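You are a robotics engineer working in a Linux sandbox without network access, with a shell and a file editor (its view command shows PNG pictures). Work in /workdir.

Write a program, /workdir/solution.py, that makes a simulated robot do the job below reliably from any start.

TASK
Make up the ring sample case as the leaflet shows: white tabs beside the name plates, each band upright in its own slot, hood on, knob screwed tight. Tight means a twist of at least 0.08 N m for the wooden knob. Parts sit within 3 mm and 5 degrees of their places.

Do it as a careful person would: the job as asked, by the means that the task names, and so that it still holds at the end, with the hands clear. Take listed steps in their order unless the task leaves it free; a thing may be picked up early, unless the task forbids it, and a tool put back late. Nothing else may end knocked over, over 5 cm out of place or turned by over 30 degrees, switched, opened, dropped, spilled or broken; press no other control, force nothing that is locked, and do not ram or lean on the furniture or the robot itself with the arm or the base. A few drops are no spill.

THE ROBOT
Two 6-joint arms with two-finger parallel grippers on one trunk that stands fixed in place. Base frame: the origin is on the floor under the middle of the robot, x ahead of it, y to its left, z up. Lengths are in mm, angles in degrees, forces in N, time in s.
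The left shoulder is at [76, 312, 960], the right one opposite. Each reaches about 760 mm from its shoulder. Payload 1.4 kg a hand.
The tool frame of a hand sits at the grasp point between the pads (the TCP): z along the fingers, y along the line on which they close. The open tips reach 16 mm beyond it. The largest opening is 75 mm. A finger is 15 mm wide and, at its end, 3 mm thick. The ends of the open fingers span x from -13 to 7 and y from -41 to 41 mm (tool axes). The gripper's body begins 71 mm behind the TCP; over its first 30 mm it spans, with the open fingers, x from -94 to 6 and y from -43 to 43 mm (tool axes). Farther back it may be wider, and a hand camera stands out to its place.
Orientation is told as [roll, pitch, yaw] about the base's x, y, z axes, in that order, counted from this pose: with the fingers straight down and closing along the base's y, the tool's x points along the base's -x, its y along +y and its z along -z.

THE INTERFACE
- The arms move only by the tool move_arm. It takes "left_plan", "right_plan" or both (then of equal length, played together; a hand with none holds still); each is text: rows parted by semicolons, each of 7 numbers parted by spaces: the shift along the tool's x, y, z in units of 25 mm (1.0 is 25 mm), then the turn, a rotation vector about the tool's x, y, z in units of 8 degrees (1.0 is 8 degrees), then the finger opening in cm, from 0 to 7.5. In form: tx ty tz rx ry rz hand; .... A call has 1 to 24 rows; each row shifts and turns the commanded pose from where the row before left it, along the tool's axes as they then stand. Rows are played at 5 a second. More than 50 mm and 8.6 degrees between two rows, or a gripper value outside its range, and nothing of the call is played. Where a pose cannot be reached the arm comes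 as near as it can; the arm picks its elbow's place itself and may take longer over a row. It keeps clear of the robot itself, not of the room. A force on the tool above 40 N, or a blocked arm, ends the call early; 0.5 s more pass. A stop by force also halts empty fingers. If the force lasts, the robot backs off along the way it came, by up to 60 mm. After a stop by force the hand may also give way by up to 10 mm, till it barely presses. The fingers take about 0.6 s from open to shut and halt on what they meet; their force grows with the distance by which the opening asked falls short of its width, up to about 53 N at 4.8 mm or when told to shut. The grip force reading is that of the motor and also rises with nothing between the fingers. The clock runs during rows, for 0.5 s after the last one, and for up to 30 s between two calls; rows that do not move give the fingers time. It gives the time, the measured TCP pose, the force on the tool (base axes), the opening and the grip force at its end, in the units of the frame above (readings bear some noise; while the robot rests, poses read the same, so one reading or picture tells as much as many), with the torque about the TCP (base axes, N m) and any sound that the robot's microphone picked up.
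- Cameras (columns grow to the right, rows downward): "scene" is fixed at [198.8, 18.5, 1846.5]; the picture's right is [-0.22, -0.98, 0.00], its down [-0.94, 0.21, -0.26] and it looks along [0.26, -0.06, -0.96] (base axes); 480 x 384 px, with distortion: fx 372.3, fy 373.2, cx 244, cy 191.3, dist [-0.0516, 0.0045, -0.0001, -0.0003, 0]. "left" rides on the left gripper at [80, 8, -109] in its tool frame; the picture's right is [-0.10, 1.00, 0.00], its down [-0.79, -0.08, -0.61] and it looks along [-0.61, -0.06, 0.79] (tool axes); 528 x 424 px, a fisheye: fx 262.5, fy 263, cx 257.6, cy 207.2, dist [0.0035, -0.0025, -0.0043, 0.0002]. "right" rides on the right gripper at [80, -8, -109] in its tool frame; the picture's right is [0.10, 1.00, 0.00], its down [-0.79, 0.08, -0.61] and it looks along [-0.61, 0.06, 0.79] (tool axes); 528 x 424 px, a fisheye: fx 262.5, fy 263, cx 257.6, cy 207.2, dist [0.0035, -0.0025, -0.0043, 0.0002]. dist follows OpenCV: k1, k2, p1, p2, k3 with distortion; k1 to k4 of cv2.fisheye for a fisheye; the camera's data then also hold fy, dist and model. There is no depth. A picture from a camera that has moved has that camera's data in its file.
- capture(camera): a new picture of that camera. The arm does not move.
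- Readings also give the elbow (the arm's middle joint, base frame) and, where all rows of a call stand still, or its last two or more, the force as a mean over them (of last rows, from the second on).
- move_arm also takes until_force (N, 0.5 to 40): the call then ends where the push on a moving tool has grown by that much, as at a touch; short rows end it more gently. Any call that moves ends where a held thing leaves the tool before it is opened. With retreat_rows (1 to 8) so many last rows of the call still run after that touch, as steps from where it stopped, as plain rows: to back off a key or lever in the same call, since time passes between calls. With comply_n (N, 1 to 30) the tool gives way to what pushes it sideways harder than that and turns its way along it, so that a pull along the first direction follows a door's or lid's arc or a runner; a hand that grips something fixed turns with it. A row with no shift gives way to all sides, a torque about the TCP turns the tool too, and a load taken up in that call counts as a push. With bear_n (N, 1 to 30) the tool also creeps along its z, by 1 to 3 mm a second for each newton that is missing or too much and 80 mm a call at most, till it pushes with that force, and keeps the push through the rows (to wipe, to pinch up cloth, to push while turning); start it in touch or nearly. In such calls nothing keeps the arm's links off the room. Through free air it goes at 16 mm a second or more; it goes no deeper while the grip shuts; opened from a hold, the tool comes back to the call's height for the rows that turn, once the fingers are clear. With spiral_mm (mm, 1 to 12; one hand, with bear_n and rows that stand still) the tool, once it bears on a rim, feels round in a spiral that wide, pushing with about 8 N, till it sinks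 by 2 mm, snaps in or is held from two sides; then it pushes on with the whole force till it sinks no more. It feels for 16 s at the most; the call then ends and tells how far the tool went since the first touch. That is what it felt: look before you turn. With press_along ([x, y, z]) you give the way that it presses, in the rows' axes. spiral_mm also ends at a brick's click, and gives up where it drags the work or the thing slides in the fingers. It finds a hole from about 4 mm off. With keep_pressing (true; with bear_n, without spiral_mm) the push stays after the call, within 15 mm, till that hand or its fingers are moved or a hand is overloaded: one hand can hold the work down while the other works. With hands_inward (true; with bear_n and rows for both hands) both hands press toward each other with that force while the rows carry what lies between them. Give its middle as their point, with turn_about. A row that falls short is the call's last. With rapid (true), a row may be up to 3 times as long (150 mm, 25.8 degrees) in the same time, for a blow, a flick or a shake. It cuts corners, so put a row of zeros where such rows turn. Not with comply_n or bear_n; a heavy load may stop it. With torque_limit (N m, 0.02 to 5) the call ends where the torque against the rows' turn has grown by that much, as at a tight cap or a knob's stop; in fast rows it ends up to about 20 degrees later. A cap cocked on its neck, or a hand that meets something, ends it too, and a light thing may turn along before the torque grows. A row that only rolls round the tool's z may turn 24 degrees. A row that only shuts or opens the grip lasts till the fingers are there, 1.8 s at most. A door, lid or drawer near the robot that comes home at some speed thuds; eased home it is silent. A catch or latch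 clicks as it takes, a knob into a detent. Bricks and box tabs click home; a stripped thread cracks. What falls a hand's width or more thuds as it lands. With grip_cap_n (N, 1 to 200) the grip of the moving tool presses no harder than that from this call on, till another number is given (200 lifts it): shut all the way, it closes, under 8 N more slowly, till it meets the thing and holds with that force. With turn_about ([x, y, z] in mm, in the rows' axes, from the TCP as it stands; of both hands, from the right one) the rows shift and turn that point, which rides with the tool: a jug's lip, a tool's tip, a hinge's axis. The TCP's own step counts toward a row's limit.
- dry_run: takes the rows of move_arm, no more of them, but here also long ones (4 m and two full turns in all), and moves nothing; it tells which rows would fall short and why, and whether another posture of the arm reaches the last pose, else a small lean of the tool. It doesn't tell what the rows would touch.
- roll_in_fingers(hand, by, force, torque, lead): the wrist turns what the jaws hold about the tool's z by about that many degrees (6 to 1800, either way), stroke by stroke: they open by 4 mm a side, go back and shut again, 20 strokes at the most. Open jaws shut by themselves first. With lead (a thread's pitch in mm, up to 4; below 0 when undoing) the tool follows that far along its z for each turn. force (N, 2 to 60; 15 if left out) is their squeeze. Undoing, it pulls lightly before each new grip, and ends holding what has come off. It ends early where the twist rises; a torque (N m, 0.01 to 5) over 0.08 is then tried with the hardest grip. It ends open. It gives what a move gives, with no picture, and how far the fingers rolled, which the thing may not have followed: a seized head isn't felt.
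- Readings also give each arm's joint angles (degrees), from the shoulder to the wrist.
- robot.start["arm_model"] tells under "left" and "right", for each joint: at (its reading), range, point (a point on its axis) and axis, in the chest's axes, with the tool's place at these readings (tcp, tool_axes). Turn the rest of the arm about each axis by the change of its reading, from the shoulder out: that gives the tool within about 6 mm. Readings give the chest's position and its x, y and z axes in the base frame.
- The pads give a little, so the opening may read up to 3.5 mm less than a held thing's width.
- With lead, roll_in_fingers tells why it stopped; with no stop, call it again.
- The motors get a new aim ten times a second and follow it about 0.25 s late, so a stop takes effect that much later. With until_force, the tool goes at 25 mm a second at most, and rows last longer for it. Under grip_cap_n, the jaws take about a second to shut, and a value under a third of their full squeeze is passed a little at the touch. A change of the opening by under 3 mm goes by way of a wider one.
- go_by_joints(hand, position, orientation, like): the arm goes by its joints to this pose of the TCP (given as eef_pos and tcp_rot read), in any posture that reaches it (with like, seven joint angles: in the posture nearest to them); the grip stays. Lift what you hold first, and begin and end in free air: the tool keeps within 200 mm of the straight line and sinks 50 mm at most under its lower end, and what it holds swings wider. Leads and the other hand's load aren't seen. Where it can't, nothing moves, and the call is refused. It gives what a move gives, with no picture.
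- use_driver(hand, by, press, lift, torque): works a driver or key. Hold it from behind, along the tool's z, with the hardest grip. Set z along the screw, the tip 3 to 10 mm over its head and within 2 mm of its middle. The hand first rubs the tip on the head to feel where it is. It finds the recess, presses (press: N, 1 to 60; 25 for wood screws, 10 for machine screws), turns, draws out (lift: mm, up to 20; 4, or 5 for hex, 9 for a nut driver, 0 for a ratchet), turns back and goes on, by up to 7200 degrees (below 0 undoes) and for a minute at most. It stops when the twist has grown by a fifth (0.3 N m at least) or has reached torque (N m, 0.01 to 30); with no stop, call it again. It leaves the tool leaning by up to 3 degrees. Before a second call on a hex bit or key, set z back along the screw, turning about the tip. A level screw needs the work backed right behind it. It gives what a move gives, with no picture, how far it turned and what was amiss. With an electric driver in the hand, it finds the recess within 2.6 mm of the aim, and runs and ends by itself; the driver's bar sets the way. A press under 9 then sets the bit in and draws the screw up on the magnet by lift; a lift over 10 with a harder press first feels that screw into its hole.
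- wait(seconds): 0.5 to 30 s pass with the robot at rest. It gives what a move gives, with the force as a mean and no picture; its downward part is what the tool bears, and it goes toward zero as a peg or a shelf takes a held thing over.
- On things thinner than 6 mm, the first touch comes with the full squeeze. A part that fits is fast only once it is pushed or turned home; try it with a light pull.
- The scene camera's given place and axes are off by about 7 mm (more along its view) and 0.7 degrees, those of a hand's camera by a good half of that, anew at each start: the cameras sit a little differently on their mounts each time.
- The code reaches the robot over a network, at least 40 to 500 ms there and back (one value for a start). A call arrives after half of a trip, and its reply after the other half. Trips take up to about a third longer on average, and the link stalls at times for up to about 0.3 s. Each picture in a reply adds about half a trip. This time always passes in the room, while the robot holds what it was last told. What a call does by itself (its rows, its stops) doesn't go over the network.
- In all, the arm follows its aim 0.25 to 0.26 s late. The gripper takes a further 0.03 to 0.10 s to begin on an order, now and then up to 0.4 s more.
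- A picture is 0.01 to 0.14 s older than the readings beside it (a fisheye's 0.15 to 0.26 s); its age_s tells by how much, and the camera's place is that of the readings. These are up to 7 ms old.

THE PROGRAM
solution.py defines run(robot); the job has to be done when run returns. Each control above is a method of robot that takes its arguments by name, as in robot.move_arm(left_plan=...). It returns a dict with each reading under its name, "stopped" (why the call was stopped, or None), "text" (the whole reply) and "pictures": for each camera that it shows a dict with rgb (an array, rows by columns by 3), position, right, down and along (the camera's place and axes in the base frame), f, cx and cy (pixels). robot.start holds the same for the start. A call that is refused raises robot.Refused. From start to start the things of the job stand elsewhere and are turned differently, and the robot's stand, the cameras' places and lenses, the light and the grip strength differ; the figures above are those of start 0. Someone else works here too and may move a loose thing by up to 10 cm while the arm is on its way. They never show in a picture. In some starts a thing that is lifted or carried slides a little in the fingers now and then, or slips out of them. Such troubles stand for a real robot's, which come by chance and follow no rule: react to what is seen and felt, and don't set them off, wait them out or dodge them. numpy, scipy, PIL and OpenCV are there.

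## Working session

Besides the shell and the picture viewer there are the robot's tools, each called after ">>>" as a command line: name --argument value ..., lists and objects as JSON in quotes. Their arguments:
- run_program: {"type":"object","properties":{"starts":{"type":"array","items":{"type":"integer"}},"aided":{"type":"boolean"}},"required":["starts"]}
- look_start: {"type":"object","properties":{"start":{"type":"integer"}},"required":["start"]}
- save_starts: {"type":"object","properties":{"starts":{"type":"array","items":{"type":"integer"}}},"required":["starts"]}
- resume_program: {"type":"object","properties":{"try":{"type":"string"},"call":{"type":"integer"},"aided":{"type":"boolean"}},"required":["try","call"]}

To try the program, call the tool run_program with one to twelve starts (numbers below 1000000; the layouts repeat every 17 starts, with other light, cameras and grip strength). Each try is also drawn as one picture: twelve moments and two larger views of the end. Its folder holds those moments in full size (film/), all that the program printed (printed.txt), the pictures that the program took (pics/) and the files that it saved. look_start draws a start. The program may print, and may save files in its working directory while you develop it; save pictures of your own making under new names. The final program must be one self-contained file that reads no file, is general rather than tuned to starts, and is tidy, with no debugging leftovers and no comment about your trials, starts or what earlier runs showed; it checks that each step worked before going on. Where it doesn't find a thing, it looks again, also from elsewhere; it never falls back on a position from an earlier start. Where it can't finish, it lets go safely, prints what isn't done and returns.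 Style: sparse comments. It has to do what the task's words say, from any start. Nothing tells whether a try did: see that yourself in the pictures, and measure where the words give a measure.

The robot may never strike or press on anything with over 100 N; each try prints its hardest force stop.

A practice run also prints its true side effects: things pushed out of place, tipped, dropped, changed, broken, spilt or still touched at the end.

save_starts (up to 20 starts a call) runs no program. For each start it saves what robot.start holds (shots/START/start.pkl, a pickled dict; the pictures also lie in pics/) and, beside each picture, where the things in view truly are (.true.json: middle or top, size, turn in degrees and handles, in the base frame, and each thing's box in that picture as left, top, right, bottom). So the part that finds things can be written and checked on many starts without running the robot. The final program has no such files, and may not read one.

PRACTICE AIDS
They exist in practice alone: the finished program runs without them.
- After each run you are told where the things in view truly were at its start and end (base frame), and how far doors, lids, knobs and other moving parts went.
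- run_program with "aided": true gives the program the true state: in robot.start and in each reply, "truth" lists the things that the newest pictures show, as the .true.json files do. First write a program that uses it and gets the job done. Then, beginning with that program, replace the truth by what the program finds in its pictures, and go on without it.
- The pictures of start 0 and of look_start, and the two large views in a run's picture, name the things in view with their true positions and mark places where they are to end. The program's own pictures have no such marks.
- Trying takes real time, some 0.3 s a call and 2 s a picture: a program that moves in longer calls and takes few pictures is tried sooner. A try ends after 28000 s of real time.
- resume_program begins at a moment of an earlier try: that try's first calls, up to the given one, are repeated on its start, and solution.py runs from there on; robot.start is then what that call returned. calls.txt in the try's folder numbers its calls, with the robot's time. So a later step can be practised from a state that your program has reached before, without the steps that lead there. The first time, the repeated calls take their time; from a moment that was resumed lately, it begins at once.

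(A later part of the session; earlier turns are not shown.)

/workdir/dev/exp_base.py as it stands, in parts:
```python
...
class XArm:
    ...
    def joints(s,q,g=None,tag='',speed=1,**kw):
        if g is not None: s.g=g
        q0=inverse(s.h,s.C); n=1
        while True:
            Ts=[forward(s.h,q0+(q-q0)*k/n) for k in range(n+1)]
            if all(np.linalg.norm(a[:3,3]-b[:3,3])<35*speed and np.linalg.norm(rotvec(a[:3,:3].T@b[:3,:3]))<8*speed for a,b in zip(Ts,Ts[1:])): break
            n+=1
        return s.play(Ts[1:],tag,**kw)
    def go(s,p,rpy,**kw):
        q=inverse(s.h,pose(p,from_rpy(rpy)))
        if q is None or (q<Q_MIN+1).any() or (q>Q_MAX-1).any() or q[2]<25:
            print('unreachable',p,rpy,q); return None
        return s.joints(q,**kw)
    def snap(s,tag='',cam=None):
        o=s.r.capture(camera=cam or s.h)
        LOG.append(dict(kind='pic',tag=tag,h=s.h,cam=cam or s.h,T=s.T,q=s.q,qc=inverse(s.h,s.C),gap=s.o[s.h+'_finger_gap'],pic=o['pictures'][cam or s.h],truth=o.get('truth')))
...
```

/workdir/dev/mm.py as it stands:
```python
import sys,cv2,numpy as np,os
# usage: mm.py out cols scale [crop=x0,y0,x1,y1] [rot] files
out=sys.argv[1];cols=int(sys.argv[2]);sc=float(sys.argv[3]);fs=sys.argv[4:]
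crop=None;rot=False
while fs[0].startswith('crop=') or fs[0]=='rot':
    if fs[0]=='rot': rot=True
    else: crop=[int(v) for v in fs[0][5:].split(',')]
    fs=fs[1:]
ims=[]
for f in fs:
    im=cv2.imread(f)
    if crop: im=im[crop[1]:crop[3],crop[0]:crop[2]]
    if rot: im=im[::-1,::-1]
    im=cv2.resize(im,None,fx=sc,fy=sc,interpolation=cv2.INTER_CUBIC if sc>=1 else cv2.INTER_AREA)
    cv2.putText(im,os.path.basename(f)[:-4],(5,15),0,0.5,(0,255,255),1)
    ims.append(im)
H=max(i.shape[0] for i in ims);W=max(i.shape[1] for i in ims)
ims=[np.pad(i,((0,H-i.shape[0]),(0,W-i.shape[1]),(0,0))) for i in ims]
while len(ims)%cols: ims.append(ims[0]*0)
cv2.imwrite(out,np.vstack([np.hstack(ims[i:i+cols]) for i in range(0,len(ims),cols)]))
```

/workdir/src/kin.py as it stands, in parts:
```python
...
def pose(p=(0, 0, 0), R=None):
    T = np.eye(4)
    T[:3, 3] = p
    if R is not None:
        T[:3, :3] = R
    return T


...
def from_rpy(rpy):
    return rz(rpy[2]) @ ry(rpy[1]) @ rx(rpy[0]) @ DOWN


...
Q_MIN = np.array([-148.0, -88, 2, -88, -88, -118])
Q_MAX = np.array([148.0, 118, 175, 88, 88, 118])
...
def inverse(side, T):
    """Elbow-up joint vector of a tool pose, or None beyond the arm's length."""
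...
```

>>> run_program --starts '[0]' --aided true

```text
start 0: the program ran to its end; ended at 116 s after 87 calls; force stops 0; side effects: none; picture: runs/004_start0/film.png
truly, at the start (base frame, mm): wooden case base middle [467.0, 6.0, 750.0], turned -86.0 degrees; blue velvet bar middle [401.0, 269.0, 750.0], turned -102.0 degrees; rose gold name plate middle [579.0, -316.0, 760.0], turned -91.0 degrees; medium rose gold band middle [601.0, 366.0, 756.0], turned -100.0 degrees; wide rose gold band middle [539.0, 259.0, 756.0], turned -100.0 degrees; red velvet bar middle [342.0, 375.0, 750.0], turned -89.0 degrees; yellow gold name plate middle [581.0, -220.0, 760.0], turned -91.0 degrees; medium yellow gold band middle [550.0, 316.0, 756.0], turned -100.0 degrees; wide yellow gold band middle [518.0, 380.0, 756.0], turned -100.0 degrees; green velvet bar middle [750.0, 341.0, 750.0], turned 106.0 degrees; white gold name plate middle [580.0, -268.0, 760.0], turned -91.0 degrees; medium white gold band middle [498.0, 266.0, 756.0], turned -100.0 degrees; wide white gold band middle [591.0, 309.0, 756.0], turned -100.0 degrees; clear hood middle [430.0, -240.0, 768.0], turned -104.0 degrees; wooden knob middle [560.0, -156.0, 752.0], turned -70.0 degrees; pink box middle [408.0, -510.0, 752.0], turned -96.0 degrees
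truly, at the end (base frame, mm): wooden case base middle [467.0, 6.0, 750.0], turned -86.0 degrees; blue velvet bar middle [401.0, 269.0, 750.0], turned -102.0 degrees; rose gold name plate middle [579.0, -316.0, 760.0], turned -91.0 degrees; narrow rose gold band middle [508.0, 323.0, 756.0], turned -100.0 degrees; medium rose gold band middle [601.0, 366.0, 756.0], turned -100.0 degrees; wide rose gold band middle [539.0, 259.0, 756.0], turned -100.0 degrees; red velvet bar middle [342.0, 375.0, 750.0], turned -89.0 degrees; yellow gold name plate middle [581.0, -220.0, 760.0], turned -91.0 degrees; narrow yellow gold band middle [581.0, 252.0, 756.0], turned -100.0 degrees; medium yellow gold band middle [550.0, 316.0, 756.0], turned -100.0 degrees; wide yellow gold band middle [518.0, 380.0, 756.0], turned -100.0 degrees; green velvet bar middle [750.0, 341.0, 750.0], turned 106.0 degrees; white gold name plate middle [580.0, -268.0, 760.0], turned -91.0 degrees; narrow white gold band middle [560.0, 373.0, 756.0], turned -100.0 degrees; medium white gold band middle [498.0, 266.0, 756.0], turned -100.0 degrees; wide white gold band middle [591.0, 309.0, 756.0], turned -100.0 degrees
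.6] F [4.5, -0.4, 1.0] None []
 right t 82.1 qc [ 19.87  31.86  84.07  35.57  -9.79 -17.38] err [-0.29 -1.16  1.11  1.59  1.15  1.5 ] dp [-10.4  -3.9   0.7] F [-5.8, -1.6, -0.5] None []
unreachable [700, -100, 970] [0, -50, 5] None
unreachable [700, -30, 970] [0, -50, 10] None
unreachable [680, -100, 900] [0, -45, 5] [ 19.83  72.16  17.6   46.21 -10.42 -10.6 ]
unreachable [680, -30, 900] [0, -45, 10] None
 right t 84.8 qc [ 22.41  71.48  34.75  40.02  -9.88 -14.41] err [-0.22 -1.81  2.2  -1.51  0.6  -0.84] dp [1.6 0.6 8. ] F [-9.0, -3.5, 0.2] None []
 right t 87.8 qc [ 3.53 60.44 47.12 57.46 -0.91 -3.41] err [ 0.01  1.38  0.13 -1.34 -0.87 -0.69] dp [  2.   -1.8 -12.2] F [4.5, 0.8, -1.1] None []
 right t 90.1 qc [16.25 54.6  63.39 42.12 -2.13 -5.88] err [-0.05  2.05 -1.22  2.14  0.47  0.42] dp [ -8.   -1.7 -13.1] F [8.2, 3.4, -1.5] None []
 right t 93.8 qc [ 8.48 67.35 38.98 73.66 -0.   81.52] err [ 0.39 -1.39  0.87 -1.48 -0.72 -3.17] dp [3.5 2.4 8.5] F [-10.3, -1.6, 0.4] None []
 right t 97.8 qc [ 8.25 34.34 78.02 67.65 -0.   -8.25] err [ 0.28  1.26 -0.57  0.74 -0.26  2.72] dp [-1.8 -1.3 -5.2] F [5.0, 0.3, 0.8] None []
 right t 99.9 qc [ 8.25 38.68 87.4  53.92 -0.   -8.25] err [ 0.3  -1.35 -0.15  1.54 -0.3   0.6 ] dp [-2.8  0.2 10. ] F [-0.2, 0.3, 0.6] None []
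 right t 102.6 qc [ 11.43  11.94 135.9   -7.27  -7.32  -8.8 ] err [-0.39  0.99 -0.82  4.43  1.18  0.49] dp [-13.4  -2.1 -10.6] F [3.2, 0.6, -1.5] None []
 right t 104.8 qc [ 11.43   2.02 127.85  10.69  -7.32  -8.8 ] err [-0.37  0.87  0.77 -2.89  0.93  0.52] dp [ 5.3  0.9 -4.1] F [-1.0, -1.9, -2.0] None []
 right t 106.1 qc [ 11.43   2.02 127.85  10.69  -7.32  -8.8 ] err [-0.41  0.75  0.75 -0.81  0.83  0.54] dp [-2.  -1.1 -7.6] F [0.9, -1.7, -2.4] None []
 right t 108.1 qc [ 11.43   2.02 127.85  10.69  -7.32  -8.8 ] err [-0.35  0.77  0.64 -0.69  0.59  0.49] dp [-1.8 -1.3 -7.3] F [0.1, -0.7, -2.5] None []
 right t 109.8 qc [ 11.43   2.02 127.85  10.69  -7.32  -8.8 ] err [-0.32  0.75  0.67 -0.76  0.42  0.55] dp [-1.6 -1.6 -7.1] F [0.5, -1.5, -2.4] None []
 right t 111.6 qc [ 11.43   2.02 127.85  10.69  -7.32  -8.8 ] err [-0.32  0.76  0.6  -0.61  0.45  0.31] dp [-1.8 -1.4 -7.1] F [0.1, -0.7, -2.6] None []
 right t 113.3 qc [ 11.43   2.02 127.85  10.69  -7.32  -8.8 ] err [-0.3   0.67  0.67 -0.7   0.48  0.38] dp [-1.8 -1.2 -6.8] F [1.1, -0.6, -2.6] None []
 right t 115.1 qc [ 11.43   2.02 127.85  10.69  -7.32  -8.8 ] err [-0.21  0.71  0.65 -0.39  0.37  0.28] dp [-2.9 -1.1 -7.5] F [0.0, -1.1, -2.3] None []
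```

```bash
cd /workdir; head -66 runs/004_start0/printed.txt | sed 's/qc \[[^]]*\]//; s/None \[\]//; s/left t//' | cut -c1-330; cd runs/004_start0/pics; ls *.png | tr '\n' ' '
```

```text
[ 35.63   6.21 103.6   70.81   0.68 -35.12] [ 35.6   6.2 103.6  70.8   0.7 -35.1] [-31.17   6.08 103.78  71.1   -0.34  30.66] [-31.2   6.1 103.8  71.1  -0.3  30.7]
every row is in reach dict_keys(['stopped', 'text', 'every row is in reach', 'truth', 'pictures'])
left hand would fall short: row 1 (row 1: joint 4 at its end (1 is at the shoulder); short by 309.0 mm and 0.0 degrees; no clear posture reaches the last pose from here) dict_keys(['stopped', 'text', 'left hand would fall short', 'truth', 'pictures'])
gbj  2.4  err [-0.09 -1.05  1.42  0.82 -0.21  0.59] dp [-9.9  2.2  1.6] F [-5.1, 1.2, 0.0] 
wait  5.3  err [-0.09 -1.03  1.12  0.46 -0.2   0.49] dp [-6.8  1.1  2.3] F [-5.2, 1.7, 0.2] 
wait  11.2  err [-0.12 -0.92  0.92  0.49 -0.13  0.52] dp [-6.   0.8  2.4] F [-5.1, 1.2, 0.2] 
step 0.50  12.3  err [-0.34 -1.04  1.08  0.02 -0.56  0.04] dp [-5.33 -1.97  2.03] F [-6.2, 1.0, -0.6] 
step 0.50  13.5  err [-0.41 -1.32  1.38 -0.4  -0.86 -0.39] dp [-4.9  -3.25  2.24] F [-5.6, 2.6, 0.4] 
step 0.50  14.6  err [-0.42 -1.16  1.33 -0.72 -0.76 -0.67] dp [-3.33 -3.44  1.35] F [-5.5, 1.6, 0.3] 
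step 0.50  15.7  err [-0.23 -1.09  0.99 -0.57 -1.1  -0.76] dp [-2.11 -3.62  2.04] F [-5.8, 0.9, -0.1] 
step 0.50  16.9  err [-0.38 -1.33  1.38 -0.91 -0.86 -0.81] dp [-2.44 -3.71  1.91] F [-6.5, 1.1, -0.1] 
step 0.50  18.1  err [-0.41 -1.04  1.15 -0.7  -0.71 -0.55] dp [-2.53 -3.6   1.28] F [-5.5, 1.1, -0.1] 
step 0.50  19.3  err [-0.28 -0.95  0.91 -0.59 -1.   -0.87] dp [-1.66 -3.7   1.43] F [-5.4, 0.8, -0.3] 
step 0.50  20.4  err [-0.39 -1.08  1.1  -0.58 -0.9  -0.63] dp [-2.65 -3.99  1.68] F [-5.9, 1.2, 0.0] 
step -0.50  21.5  err [ 0.01 -0.51  0.46  0.08 -0.35 -0.03] dp [-2.16 -0.3   1.33] F [-3.2, 1.5, 0.7] 
step -0.50  22.6  err [ 0.36 -0.08  0.07  0.45  0.09  0.41] dp [-1.73  2.9   0.68] F [1.4, 0.3, 0.2] 
step -0.50  23.8  err [ 0.34  0.34 -0.33  0.76  0.49  0.63] dp [-1.24  3.69  0.01] F [2.5, 0.7, 0.5] 
step -0.50  25.0  err [ 0.4   0.79 -0.77  0.69  0.74  0.74] dp [ 0.89  4.08 -1.06] F [4.1, -1.3, 1.1] 
step -0.50  26.1  err [ 0.52  1.37 -1.14  0.92  0.63  0.53] dp [ 1.17  4.56 -3.15] F [5.0, -1.9, 0.0] 
step -0.50  27.1  err [ 0.24  1.44 -0.72  0.74  0.88  0.8 ] dp [-0.9   4.05 -4.96] F [5.3, -2.4, -0.2] 
step -0.50  28.3  err [ 0.42  1.56 -0.98  0.79  0.84  0.7 ] dp [ 0.47  4.73 -4.77] F [5.6, -2.2, -0.9] 
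step -0.50  29.6  err [ 0.45  1.5  -1.08  0.88  0.78  0.66] dp [ 0.9  4.6 -4.1] F [5.1, -2.0, -0.1] 
step -0.50  30.6  err [ 0.54  1.56 -0.91  0.73  0.69  0.67] dp [ 0.57  5.07 -5.14] F [6.3, -1.1, -1.0] 
step -0.50  31.7  err [ 0.24  1.43 -1.03  0.88  0.97  0.66] dp [ 0.7   3.93 -3.79] F [5.1, -2.4, -0.2] 
step -0.50  32.9  err [ 0.37  1.32 -0.76  0.75  0.95  0.83] dp [ 0.07  4.89 -4.16] F [4.3, -0.7, -0.5] 
step -0.50  33.9  err [ 0.53  1.43 -0.94  0.76  0.71  0.68] dp [ 1.    4.94 -4.34] F [4.8, -1.0, 0.1] 
step 0.25  35.0  err [ 0.18  1.08 -0.47  0.33  0.39  0.23] dp [ 0.03  2.26 -4.3 ] F [5.5, -2.1, -0.7] 
step 0.25  36.1  err [ 0.03  0.88 -0.28  0.16  0.21  0.07] dp [-0.43  0.99 -3.96] F [1.4, -0.5, -0.3] 
step 0.25  37.2  err [-0.11  0.6  -0.02 -0.14  0.04 -0.19] dp [-0.47 -0.29 -3.52] F [1.0, 0.0, -0.5] 
step 0.25  38.4  err [-0.28  0.37  0.21 -0.38 -0.21 -0.41] dp [-0.8  -1.97 -3.19] F [0.7, -0.5, -0.7] 
step 0.25  39.5  err [-0.48  0.12  0.48 -0.58 -0.4  -0.62] dp [-1.52 -3.45 -2.87] F [-1.8, -0.3, -0.3] 
step 0.25  40.6  err [-0.37 -0.07  0.6  -0.54 -0.59 -0.63] dp [-1.93 -3.13 -2.24] F [-2.0, 0.1, -0.1] 
step 0.25  41.7  err [-0.4  -0.34  0.81 -0.74 -0.7  -0.49] dp [-2.12 -3.71 -1.62] F [-2.8, 0.5, -1.0] 
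step 0.25  42.8  err [-0.53 -0.46  0.9  -0.36 -0.72 -0.57] dp [-4.  -3.8 -1. ] F [-5.7, 1.2, -1.9] 
step 0.25  43.9  err [-0.45 -0.77  1.18 -0.48 -0.62 -0.55] dp [-4.27 -2.89 -0.18] F [-5.0, 1.3, -1.1] 
step 0.25  45.0  err [-0.38 -1.03  1.44 -0.78 -0.65 -0.62] dp [-3.93 -2.67  0.23] F [-5.3, 1.2, -0.8] 
step 0.25  46.0  err [-0.37 -1.13  0.95 -0.49 -0.69 -0.63] dp [-2.17 -3.36  2.64] F [-5.3, 1.9, -1.3] 
step 0.25  47.2  err [-0.42 -1.2   1.24 -0.65 -0.69 -0.58] dp [-3.1  -3.35  1.94] F [-6.1, 2.2, -0.6] 
step 0.25  48.3  err [-0.39 -1.22  1.26 -0.75 -0.82 -0.51] dp [-2.92 -3.64  1.85] F [-5.6, 1.6, 0.1] 
step 0.25  49.4  err [-0.41 -1.34  1.52 -1.04 -0.86 -0.69] dp [-2.93 -3.84  1.45] F [-5.5, 1.7, -0.2] 
step 0.25  50.5  err [-0.44 -1.37  1.54 -1.01 -0.79 -0.65] dp [-3.03 -3.83  1.64] F [-5.6, 1.7, -0.8] 
step 0.25  51.6  err [-0.39 -1.38  1.44 -0.91 -0.86 -0.5 ] dp [-2.91 -3.82  2.04] F [-5.7, 2.2, -1.3] 
step -4.00  52.9  err [ 0.15  1.56 -1.08  1.29  1.03  1.15] dp [-1.2   4.04 -4.14] F [5.1, -2.4, -0.3] 
step 4.00  54.2  err [-0.33 -1.19  1.13 -1.12 -1.1  -1.07] dp [-0.51 -4.62  1.74] F [-5.3, 2.4, 0.3] 
step -4.00  55.5  err [ 0.21  1.23 -0.39  0.93  1.03  1.18] dp [-2.9   5.14 -4.84] F [4.5, -2.9, 0.1] 
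step 4.00  56.9  err [-0.42 -1.1   1.23 -1.22 -1.04 -0.87] dp [-1.01 -5.02  0.84] F [-5.3, 2.2, -0.5] 
step -8.00  58.5  err [ 0.21  1.2  -0.99  1.22  1.36  1.47] dp [-0.09  5.07 -2.66] F [3.7, -2.4, 0.5] 
step 8.00  60.3  err [-0.19 -1.17  1.35 -0.96 -0.8  -0.6 ] dp [-2.21 -2.52  1.14] F [-6.5, 1.9, 0.1] 
wait  63.2  err [-0.21 -1.06  0.98 -0.59 -0.6  -0.48] dp [-1.71 -2.32  2.14] F [-4.9, 2.1, -0.5] 
  65.9  err [ 0.31 -1.13  0.78  1.5  -1.16 -2.58] dp [-8.   5.1  2.8] F [-5.0, 3.8, -0.9] 
  68.6  err [-0.14 -2.25  3.    0.78 -0.22  1.08] dp [-9.8  0.   2.5] F [-10.6, 4.2, -1.7] 
unreachable [680, 60, 900] [0, -45, -10] None
  70.9  err [ 0.12 -0.86  0.28  1.92 -0.92 -0.54] dp [-6.   1.3  2.6] F [-1.6, 1.2, 0.3] 
  73.0  err [ 0.14 -2.27  3.12 -2.17  0.68  0.65] dp [1.7 2.6 9.4] F [-10.2, 5.1, 0.3] 
unreachable [700, 120, 970] [0, -50, 0] None
unreachable [700, 40, 970] [0, -50, -10] None
  77.6  err [-0.51  0.93 -0.54 -1.64  1.05  1.21] dp [ 9.1  0.8 -3.6] F [4.5, -0.4, 1.0] 
 right t 82.1  err [-0.29 -1.16  1.11  1.59  1.15  1.5 ] dp [-10.4  -3.9   0.7] F [-5.8, -1.6, -0.5] 
unreachable [700, -100, 970] [0, -50, 5] None
unreachable [700, -30, 970] [0, -50, 10] None
unreachable [680, -100, 900] [0, -45, 5] [ 19.83  72.16  17.6   46.21 -10.42 -10.6 ]
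unreachable [680, -30, 900] [0, -45, 10] None
 right t 84.8  err [-0.22 -1.81  2.2  -1.51  0.6  -0.84] dp [1.6 0.6 8. ] F [-9.0, -3.5, 0.2] 
 right t 87.8  err [ 0.01  1.38  0.13 -1.34 -0.87 -0.69] dp [  2.   -1.8 -12.2] F [4.5, 0.8, -1.1] 
 right t 90.1  err [-0.05  2.05 -1.22  2.14  0.47  0.42] dp [ -8.   -1.7 -13.1] F [8.2, 3.4, -1.5] 
 right t 93.8  err [ 0.39 -1.39  0.87 -1.48 -0.72 -3.17] dp [3.5 2.4 8.5] F [-10.3, -1.6, 0.4] 
000_left.png 000_right.png 000_scene.png 061_left.png 064_left.png 066_left.png 068_left.png 071_left.png 073_right.png 076_right.png 078_right.png 081_right.png 083_right.png 086_right.png 088_right.png 090_right.png 094_right.png 096_right.png 099_right.png 101_right.png 103_right.png 105_right.png 
```

```bash
cd /workdir/runs/004_start0/pics; python3 /workdir/dev/mm.py /workdir/dev/a.png 2 1.6 rot 064_left.png 066_left.png 068_left.png 076_right.png;  python3 /workdir/dev/mm.py /workdir/dev/b.png 3 1 rot 078_right.png 081_right.png 083_right.png 086_right.png 088_right.png 090_right.png 096_right.png 101_right.png 105_right.png
```

```text
(no output)
```

View /workdir/dev/a.png

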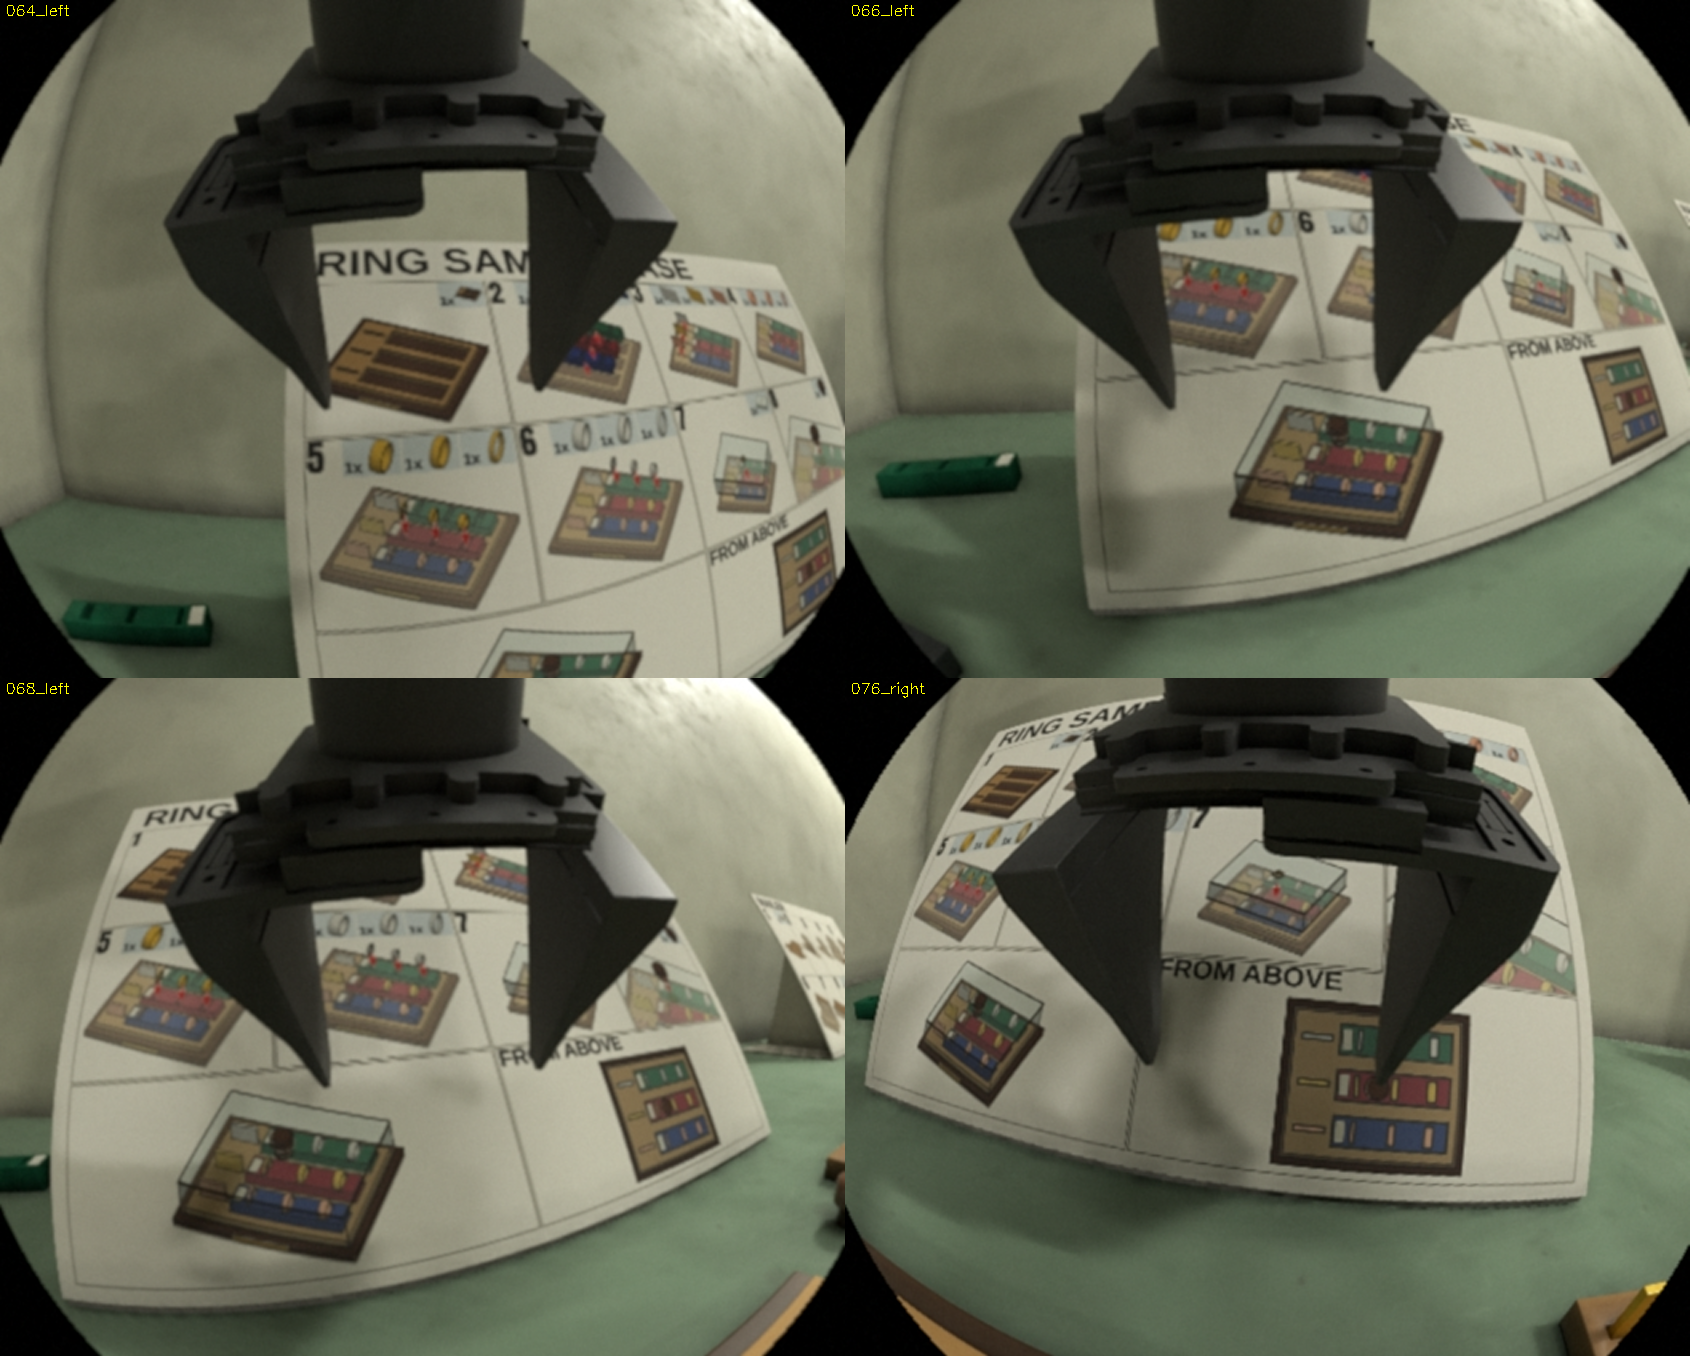

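View /workdir/dev/b.png

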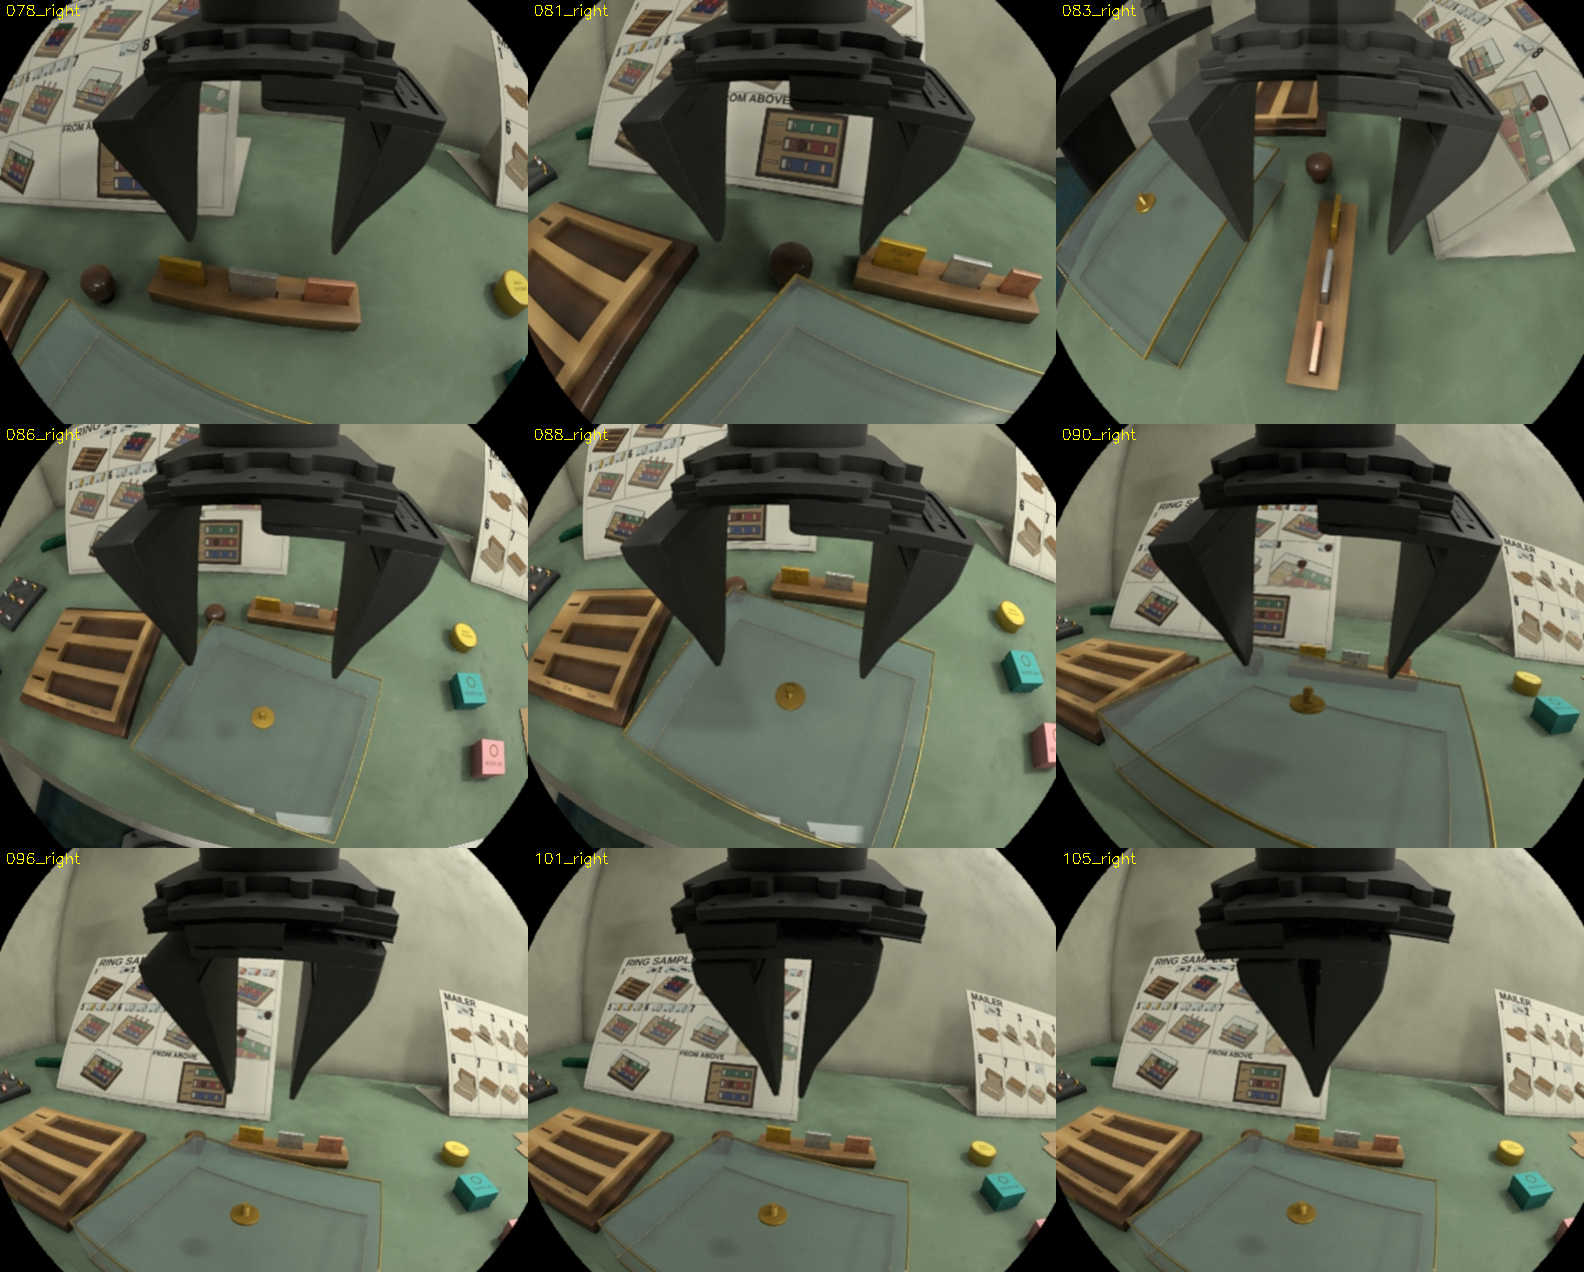

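```bash
cd /workdir; python3 - <<'E'
import cv2,numpy as np,pickle,json,glob
def c(f,x0,y0,x1,y1,s):
    im=cv2.imread(f)[::-1,::-1][y0:y1,x0:x1]
    im=(255*(im/255.)**0.7).astype(np.uint8)
    return cv2.resize(im,None,fx=s,fy=s,interpolation=cv2.INTER_CUBIC)
a='runs/003_start0/pics/';b='runs/004_start0/pics/'
r1=np.hstack([c(a+'010_left.png',200,185,340,365,4),c(a+'012_left.png',210,200,380,380,4),c(b+'083_right.png',220,140,310,320,4)])
r2=np.hstack([c(a+'015_left.png',180,250,400,370,4),c(b+'078_right.png',70,225,250,345,4)])
cv2.imwrite('dev/a.png',np.vstack([r1,r2]))
cs={0:(255,126),1:(376,170),2:(198,100),3:(385,255),4:(320,148),5:(353,218),8:(363,186),9:(250,87),10:(234,124),11:(308,167),12:(345,195),13:(373,157),14:(363,220),15:(332,170),16:(348,172),7:(235,140)}
ims=[]
for s,(x,y) in cs.items():
    im=pickle.load(open(f'shots/{s}/start.pkl','rb'))['pictures']['scene']['rgb'][:,:,::-1]
    im=cv2.resize(im[y-28:y+28,x-28:x+28],None,fx=4,fy=4,interpolation=cv2.INTER_CUBIC); cv2.putText(im,str(s),(3,15),0,.6,(0,0,255),2); ims.append(im)
cv2.imwrite('dev/b.png',np.vstack([np.hstack(ims[i:i+5]) for i in (0,5,10)]))
S={}
for f in glob.glob('shots/*/pics/*.true.json'):
    for t in json.load(open(f))['things']: S[t['name']]=(t['size'],t['foot_top_z'])
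for e in pickle.load(open('runs/004_start0/log.pkl','rb')):
    for t in e.get('truth') or []: S[t['name']]=(t['size'],t['foot_top_z'],t['centre'],[k for k in t if k not in('name','size','foot_top_z','centre','yaw','tilt')])
for k,v in S.items(): print(k,v)
E
```

```text
wooden case base ([200.0, 172.0, 20.0], [740.0, 760.0], [467.0, 6.0, 750.0], [])
blue velvet bar ([120.0, 30.0, 20.0], [740.0, 760.0], [401.0, 269.0, 750.0], [])
rose gold name plate ([30.0, 4.0, 28.0], [746.0, 774.0], [579.0, -316.0, 760.0], [])
medium rose gold band ([21.0, 21.0, 6.0], [743.0, 769.0], [601.0, 366.0, 756.0], [])
wide rose gold band ([21.0, 21.0, 8.0], [743.0, 769.0], [539.0, 259.0, 756.0], [])
red velvet bar ([120.0, 30.0, 20.0], [740.0, 760.0], [342.0, 375.0, 750.0], [])
yellow gold name plate ([30.0, 4.0, 28.0], [746.0, 774.0], [581.0, -220.0, 760.0], [])
medium yellow gold band ([21.0, 21.0, 6.0], [743.0, 769.0], [550.0, 316.0, 756.0], [])
wide yellow gold band ([21.0, 21.0, 8.0], [743.0, 769.0], [518.0, 380.0, 756.0], [])
green velvet bar ([120.0, 30.0, 20.0], [740.0, 760.0], [750.0, 341.0, 750.0], [])
white gold name plate ([30.0, 4.0, 28.0], [746.0, 774.0], [580.0, -268.0, 760.0], [])
medium white gold band ([21.0, 21.0, 6.0], [743.0, 769.0], [498.0, 266.0, 756.0], [])
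wide white gold band ([21.0, 21.0, 8.0], [743.0, 769.0], [591.0, 309.0, 756.0], [])
clear hood ([186.0, 156.0, 57.0], [740.0, 797.0], [430.0, -240.0, 768.0], [])
wooden knob ([26.0, 26.0, 24.0], [740.0, 764.0], [560.0, -156.0, 752.0], [])
slotted strip ([144.0, 32.0, 14.0], [740.0, 754.0], [580.0, -268.0, 747.0], [])
narrow rose gold band ([21.0, 21.0, 3.0], [743.0, 769.0], [508.0, 323.0, 756.0], [])
narrow white gold band ([21.0, 21.0, 3.0], [743.0, 769.0], [560.0, 373.0, 756.0], [])
narrow yellow gold band ([21.0, 21.0, 3.0], [743.0, 769.0], [581.0, 252.0, 756.0], [])
black drying rack ([164.0, 112.0, 14.0], [740.0, 754.0])
pink box ([42.0, 42.0, 24.0], [740.0, 764.0], [408.0, -510.0, 752.0], [])
leaflet ([420.0, 193.0, 265.0], [740.0, 1005.0], [744.0, -18.0, 873.0], [])
teal box ([42.0, 42.0, 24.0], [740.0, 764.0], [498.0, -490.0, 752.0], [])
```

View /workdir/dev/a.png

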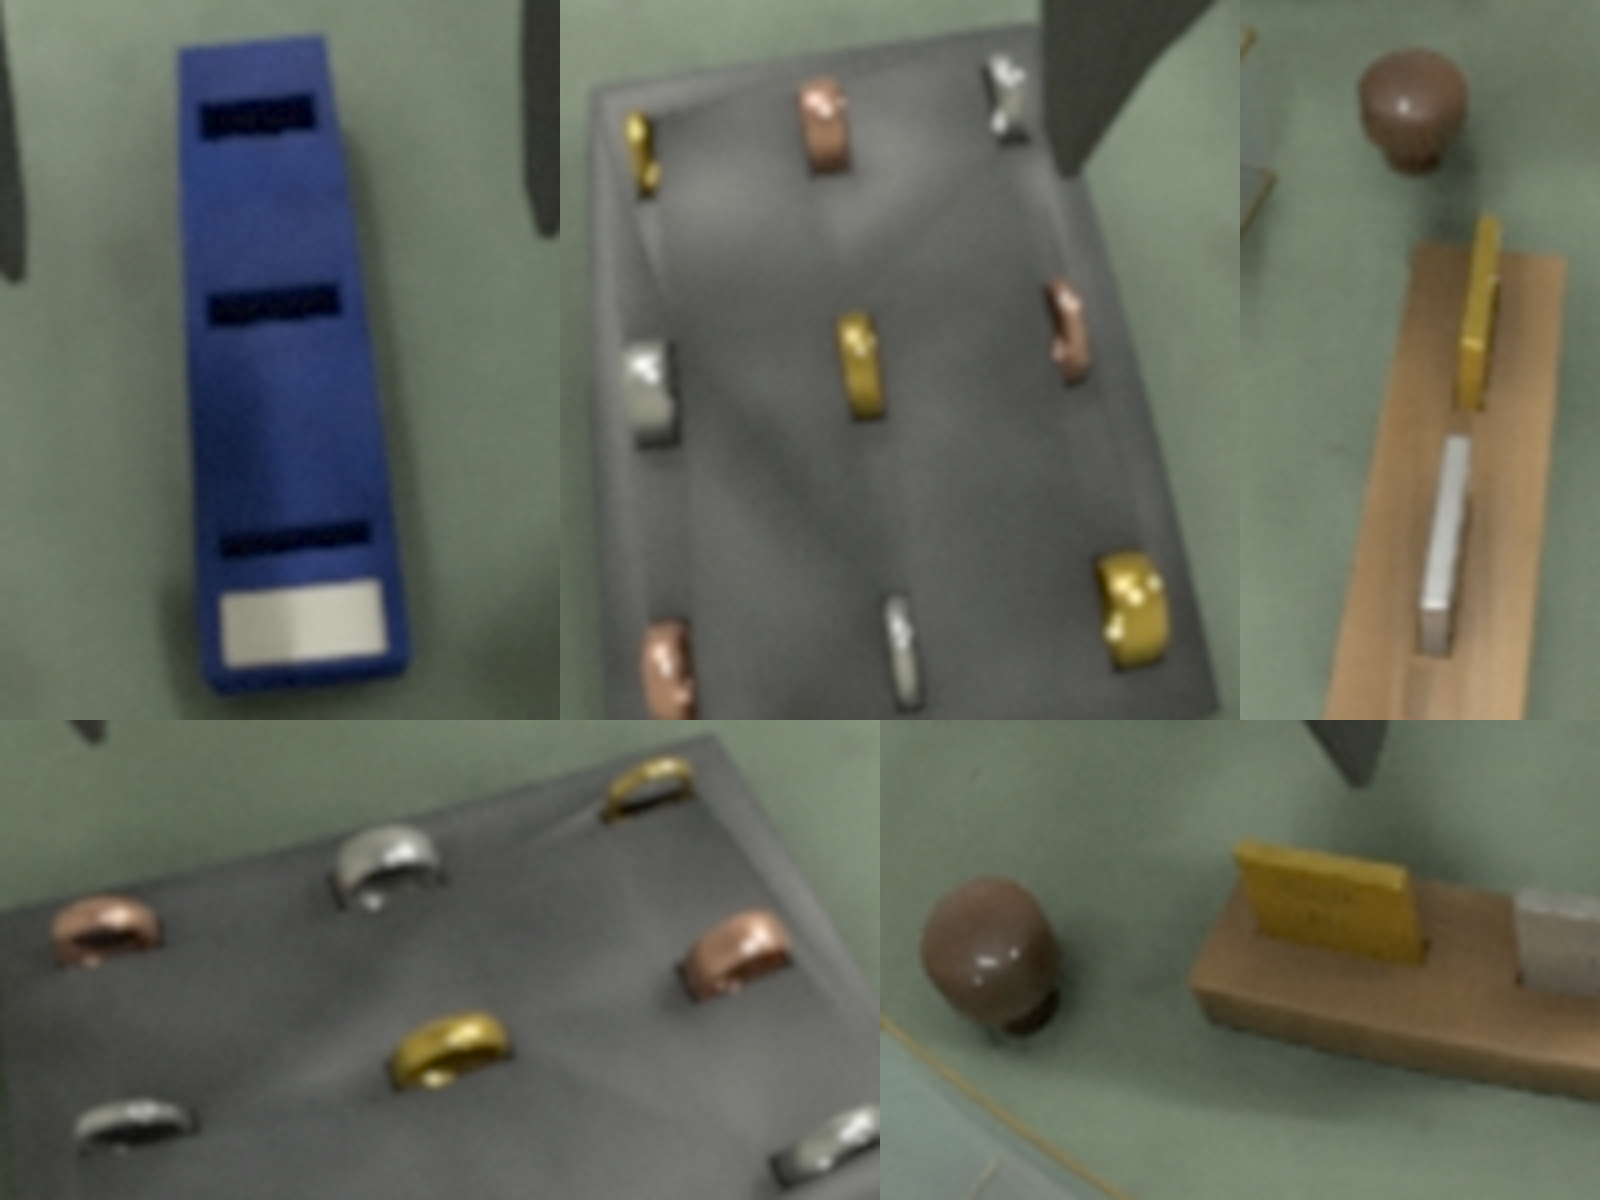

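View /workdir/dev/b.png

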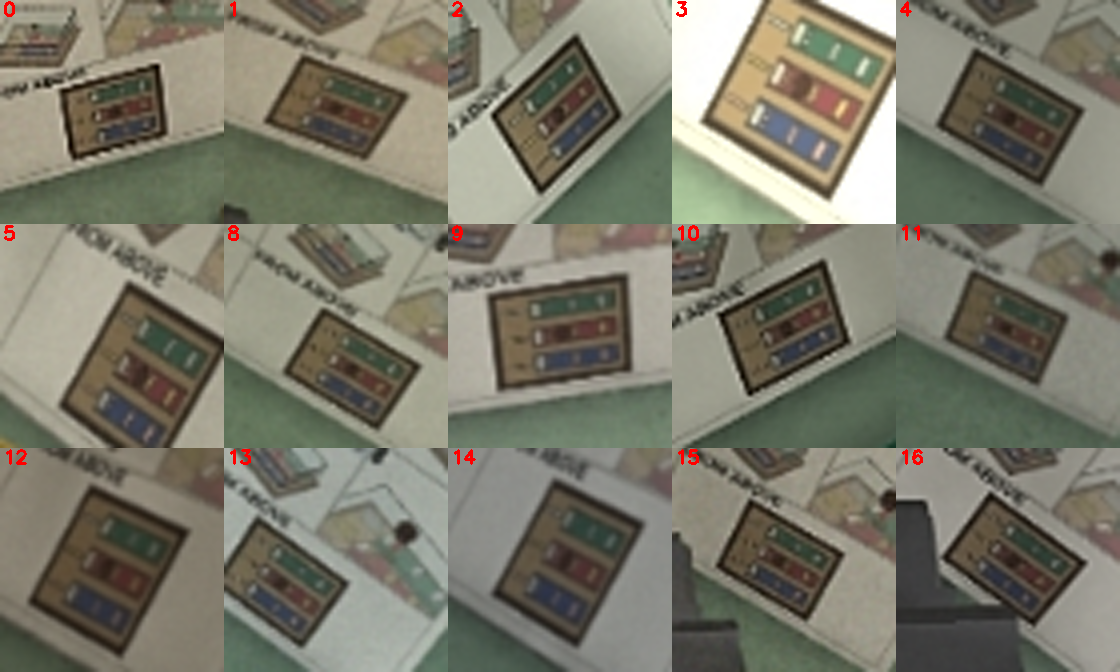

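```bash
cd /workdir; cat > dev/e3.py <<'E'
def main(robot):
    import builtins,io,contextlib
    with contextlib.redirect_stdout(open('out.txt','w')):
        main2(robot)
def main2(robot):
    L=XArm(robot,'left');R=XArm(robot,'right')
    TR={t['name']:t for t in robot.start['truth']}
    case=TR['wooden case base']; c=np.array(case['centre'])
    rng=np.random.default_rng(int(c[0]))
    park={'left':np.array([45,0,100,75,0,0.]),'right':np.array([-45,0,100,75,0,0.])}
    L.joints(park['left']);R.joints(park['right'])
    L.snap('scene','scene')
    for A,s in ((L,1),(R,-1)):
        for (p,r),g in zip([([310,s*400,980],[0,-10,s*10]),([310,s*230,980],[0,-10,0]),([290,s*80,980],[0,-10,-s*15])],(0,0,7.5)):
            if A.go(p,r,g=g): A.snap('survey')
        n=0
        for k in range(200):
            p=c+[rng.uniform(-60,30),rng.uniform(-50,50),rng.uniform(60,130)]
            r=[rng.uniform(-10,10),rng.uniform(-20,5),-s*40+rng.uniform(-110,110)]
            q=inverse(A.h,pose(p,from_rpy(r)))
            if q is None or (q<Q_MIN+3).any() or (q>Q_MAX-3).any() or q[2]<30: continue
            qh=inverse(A.h,pose(p+[0,0,0],from_rpy(r)))
            A.joints(q,g=[7.5,5,3,2,1,0][n]); A.snap('case'); n+=1
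            if n==6: break
        A.go([290,s*80,980],[0,-10,-s*15])
        A.joints(park[A.h])
E
cat src/kin.py dev/exp_base.py dev/e3.py > solution.py
```

```text
(no output)
```

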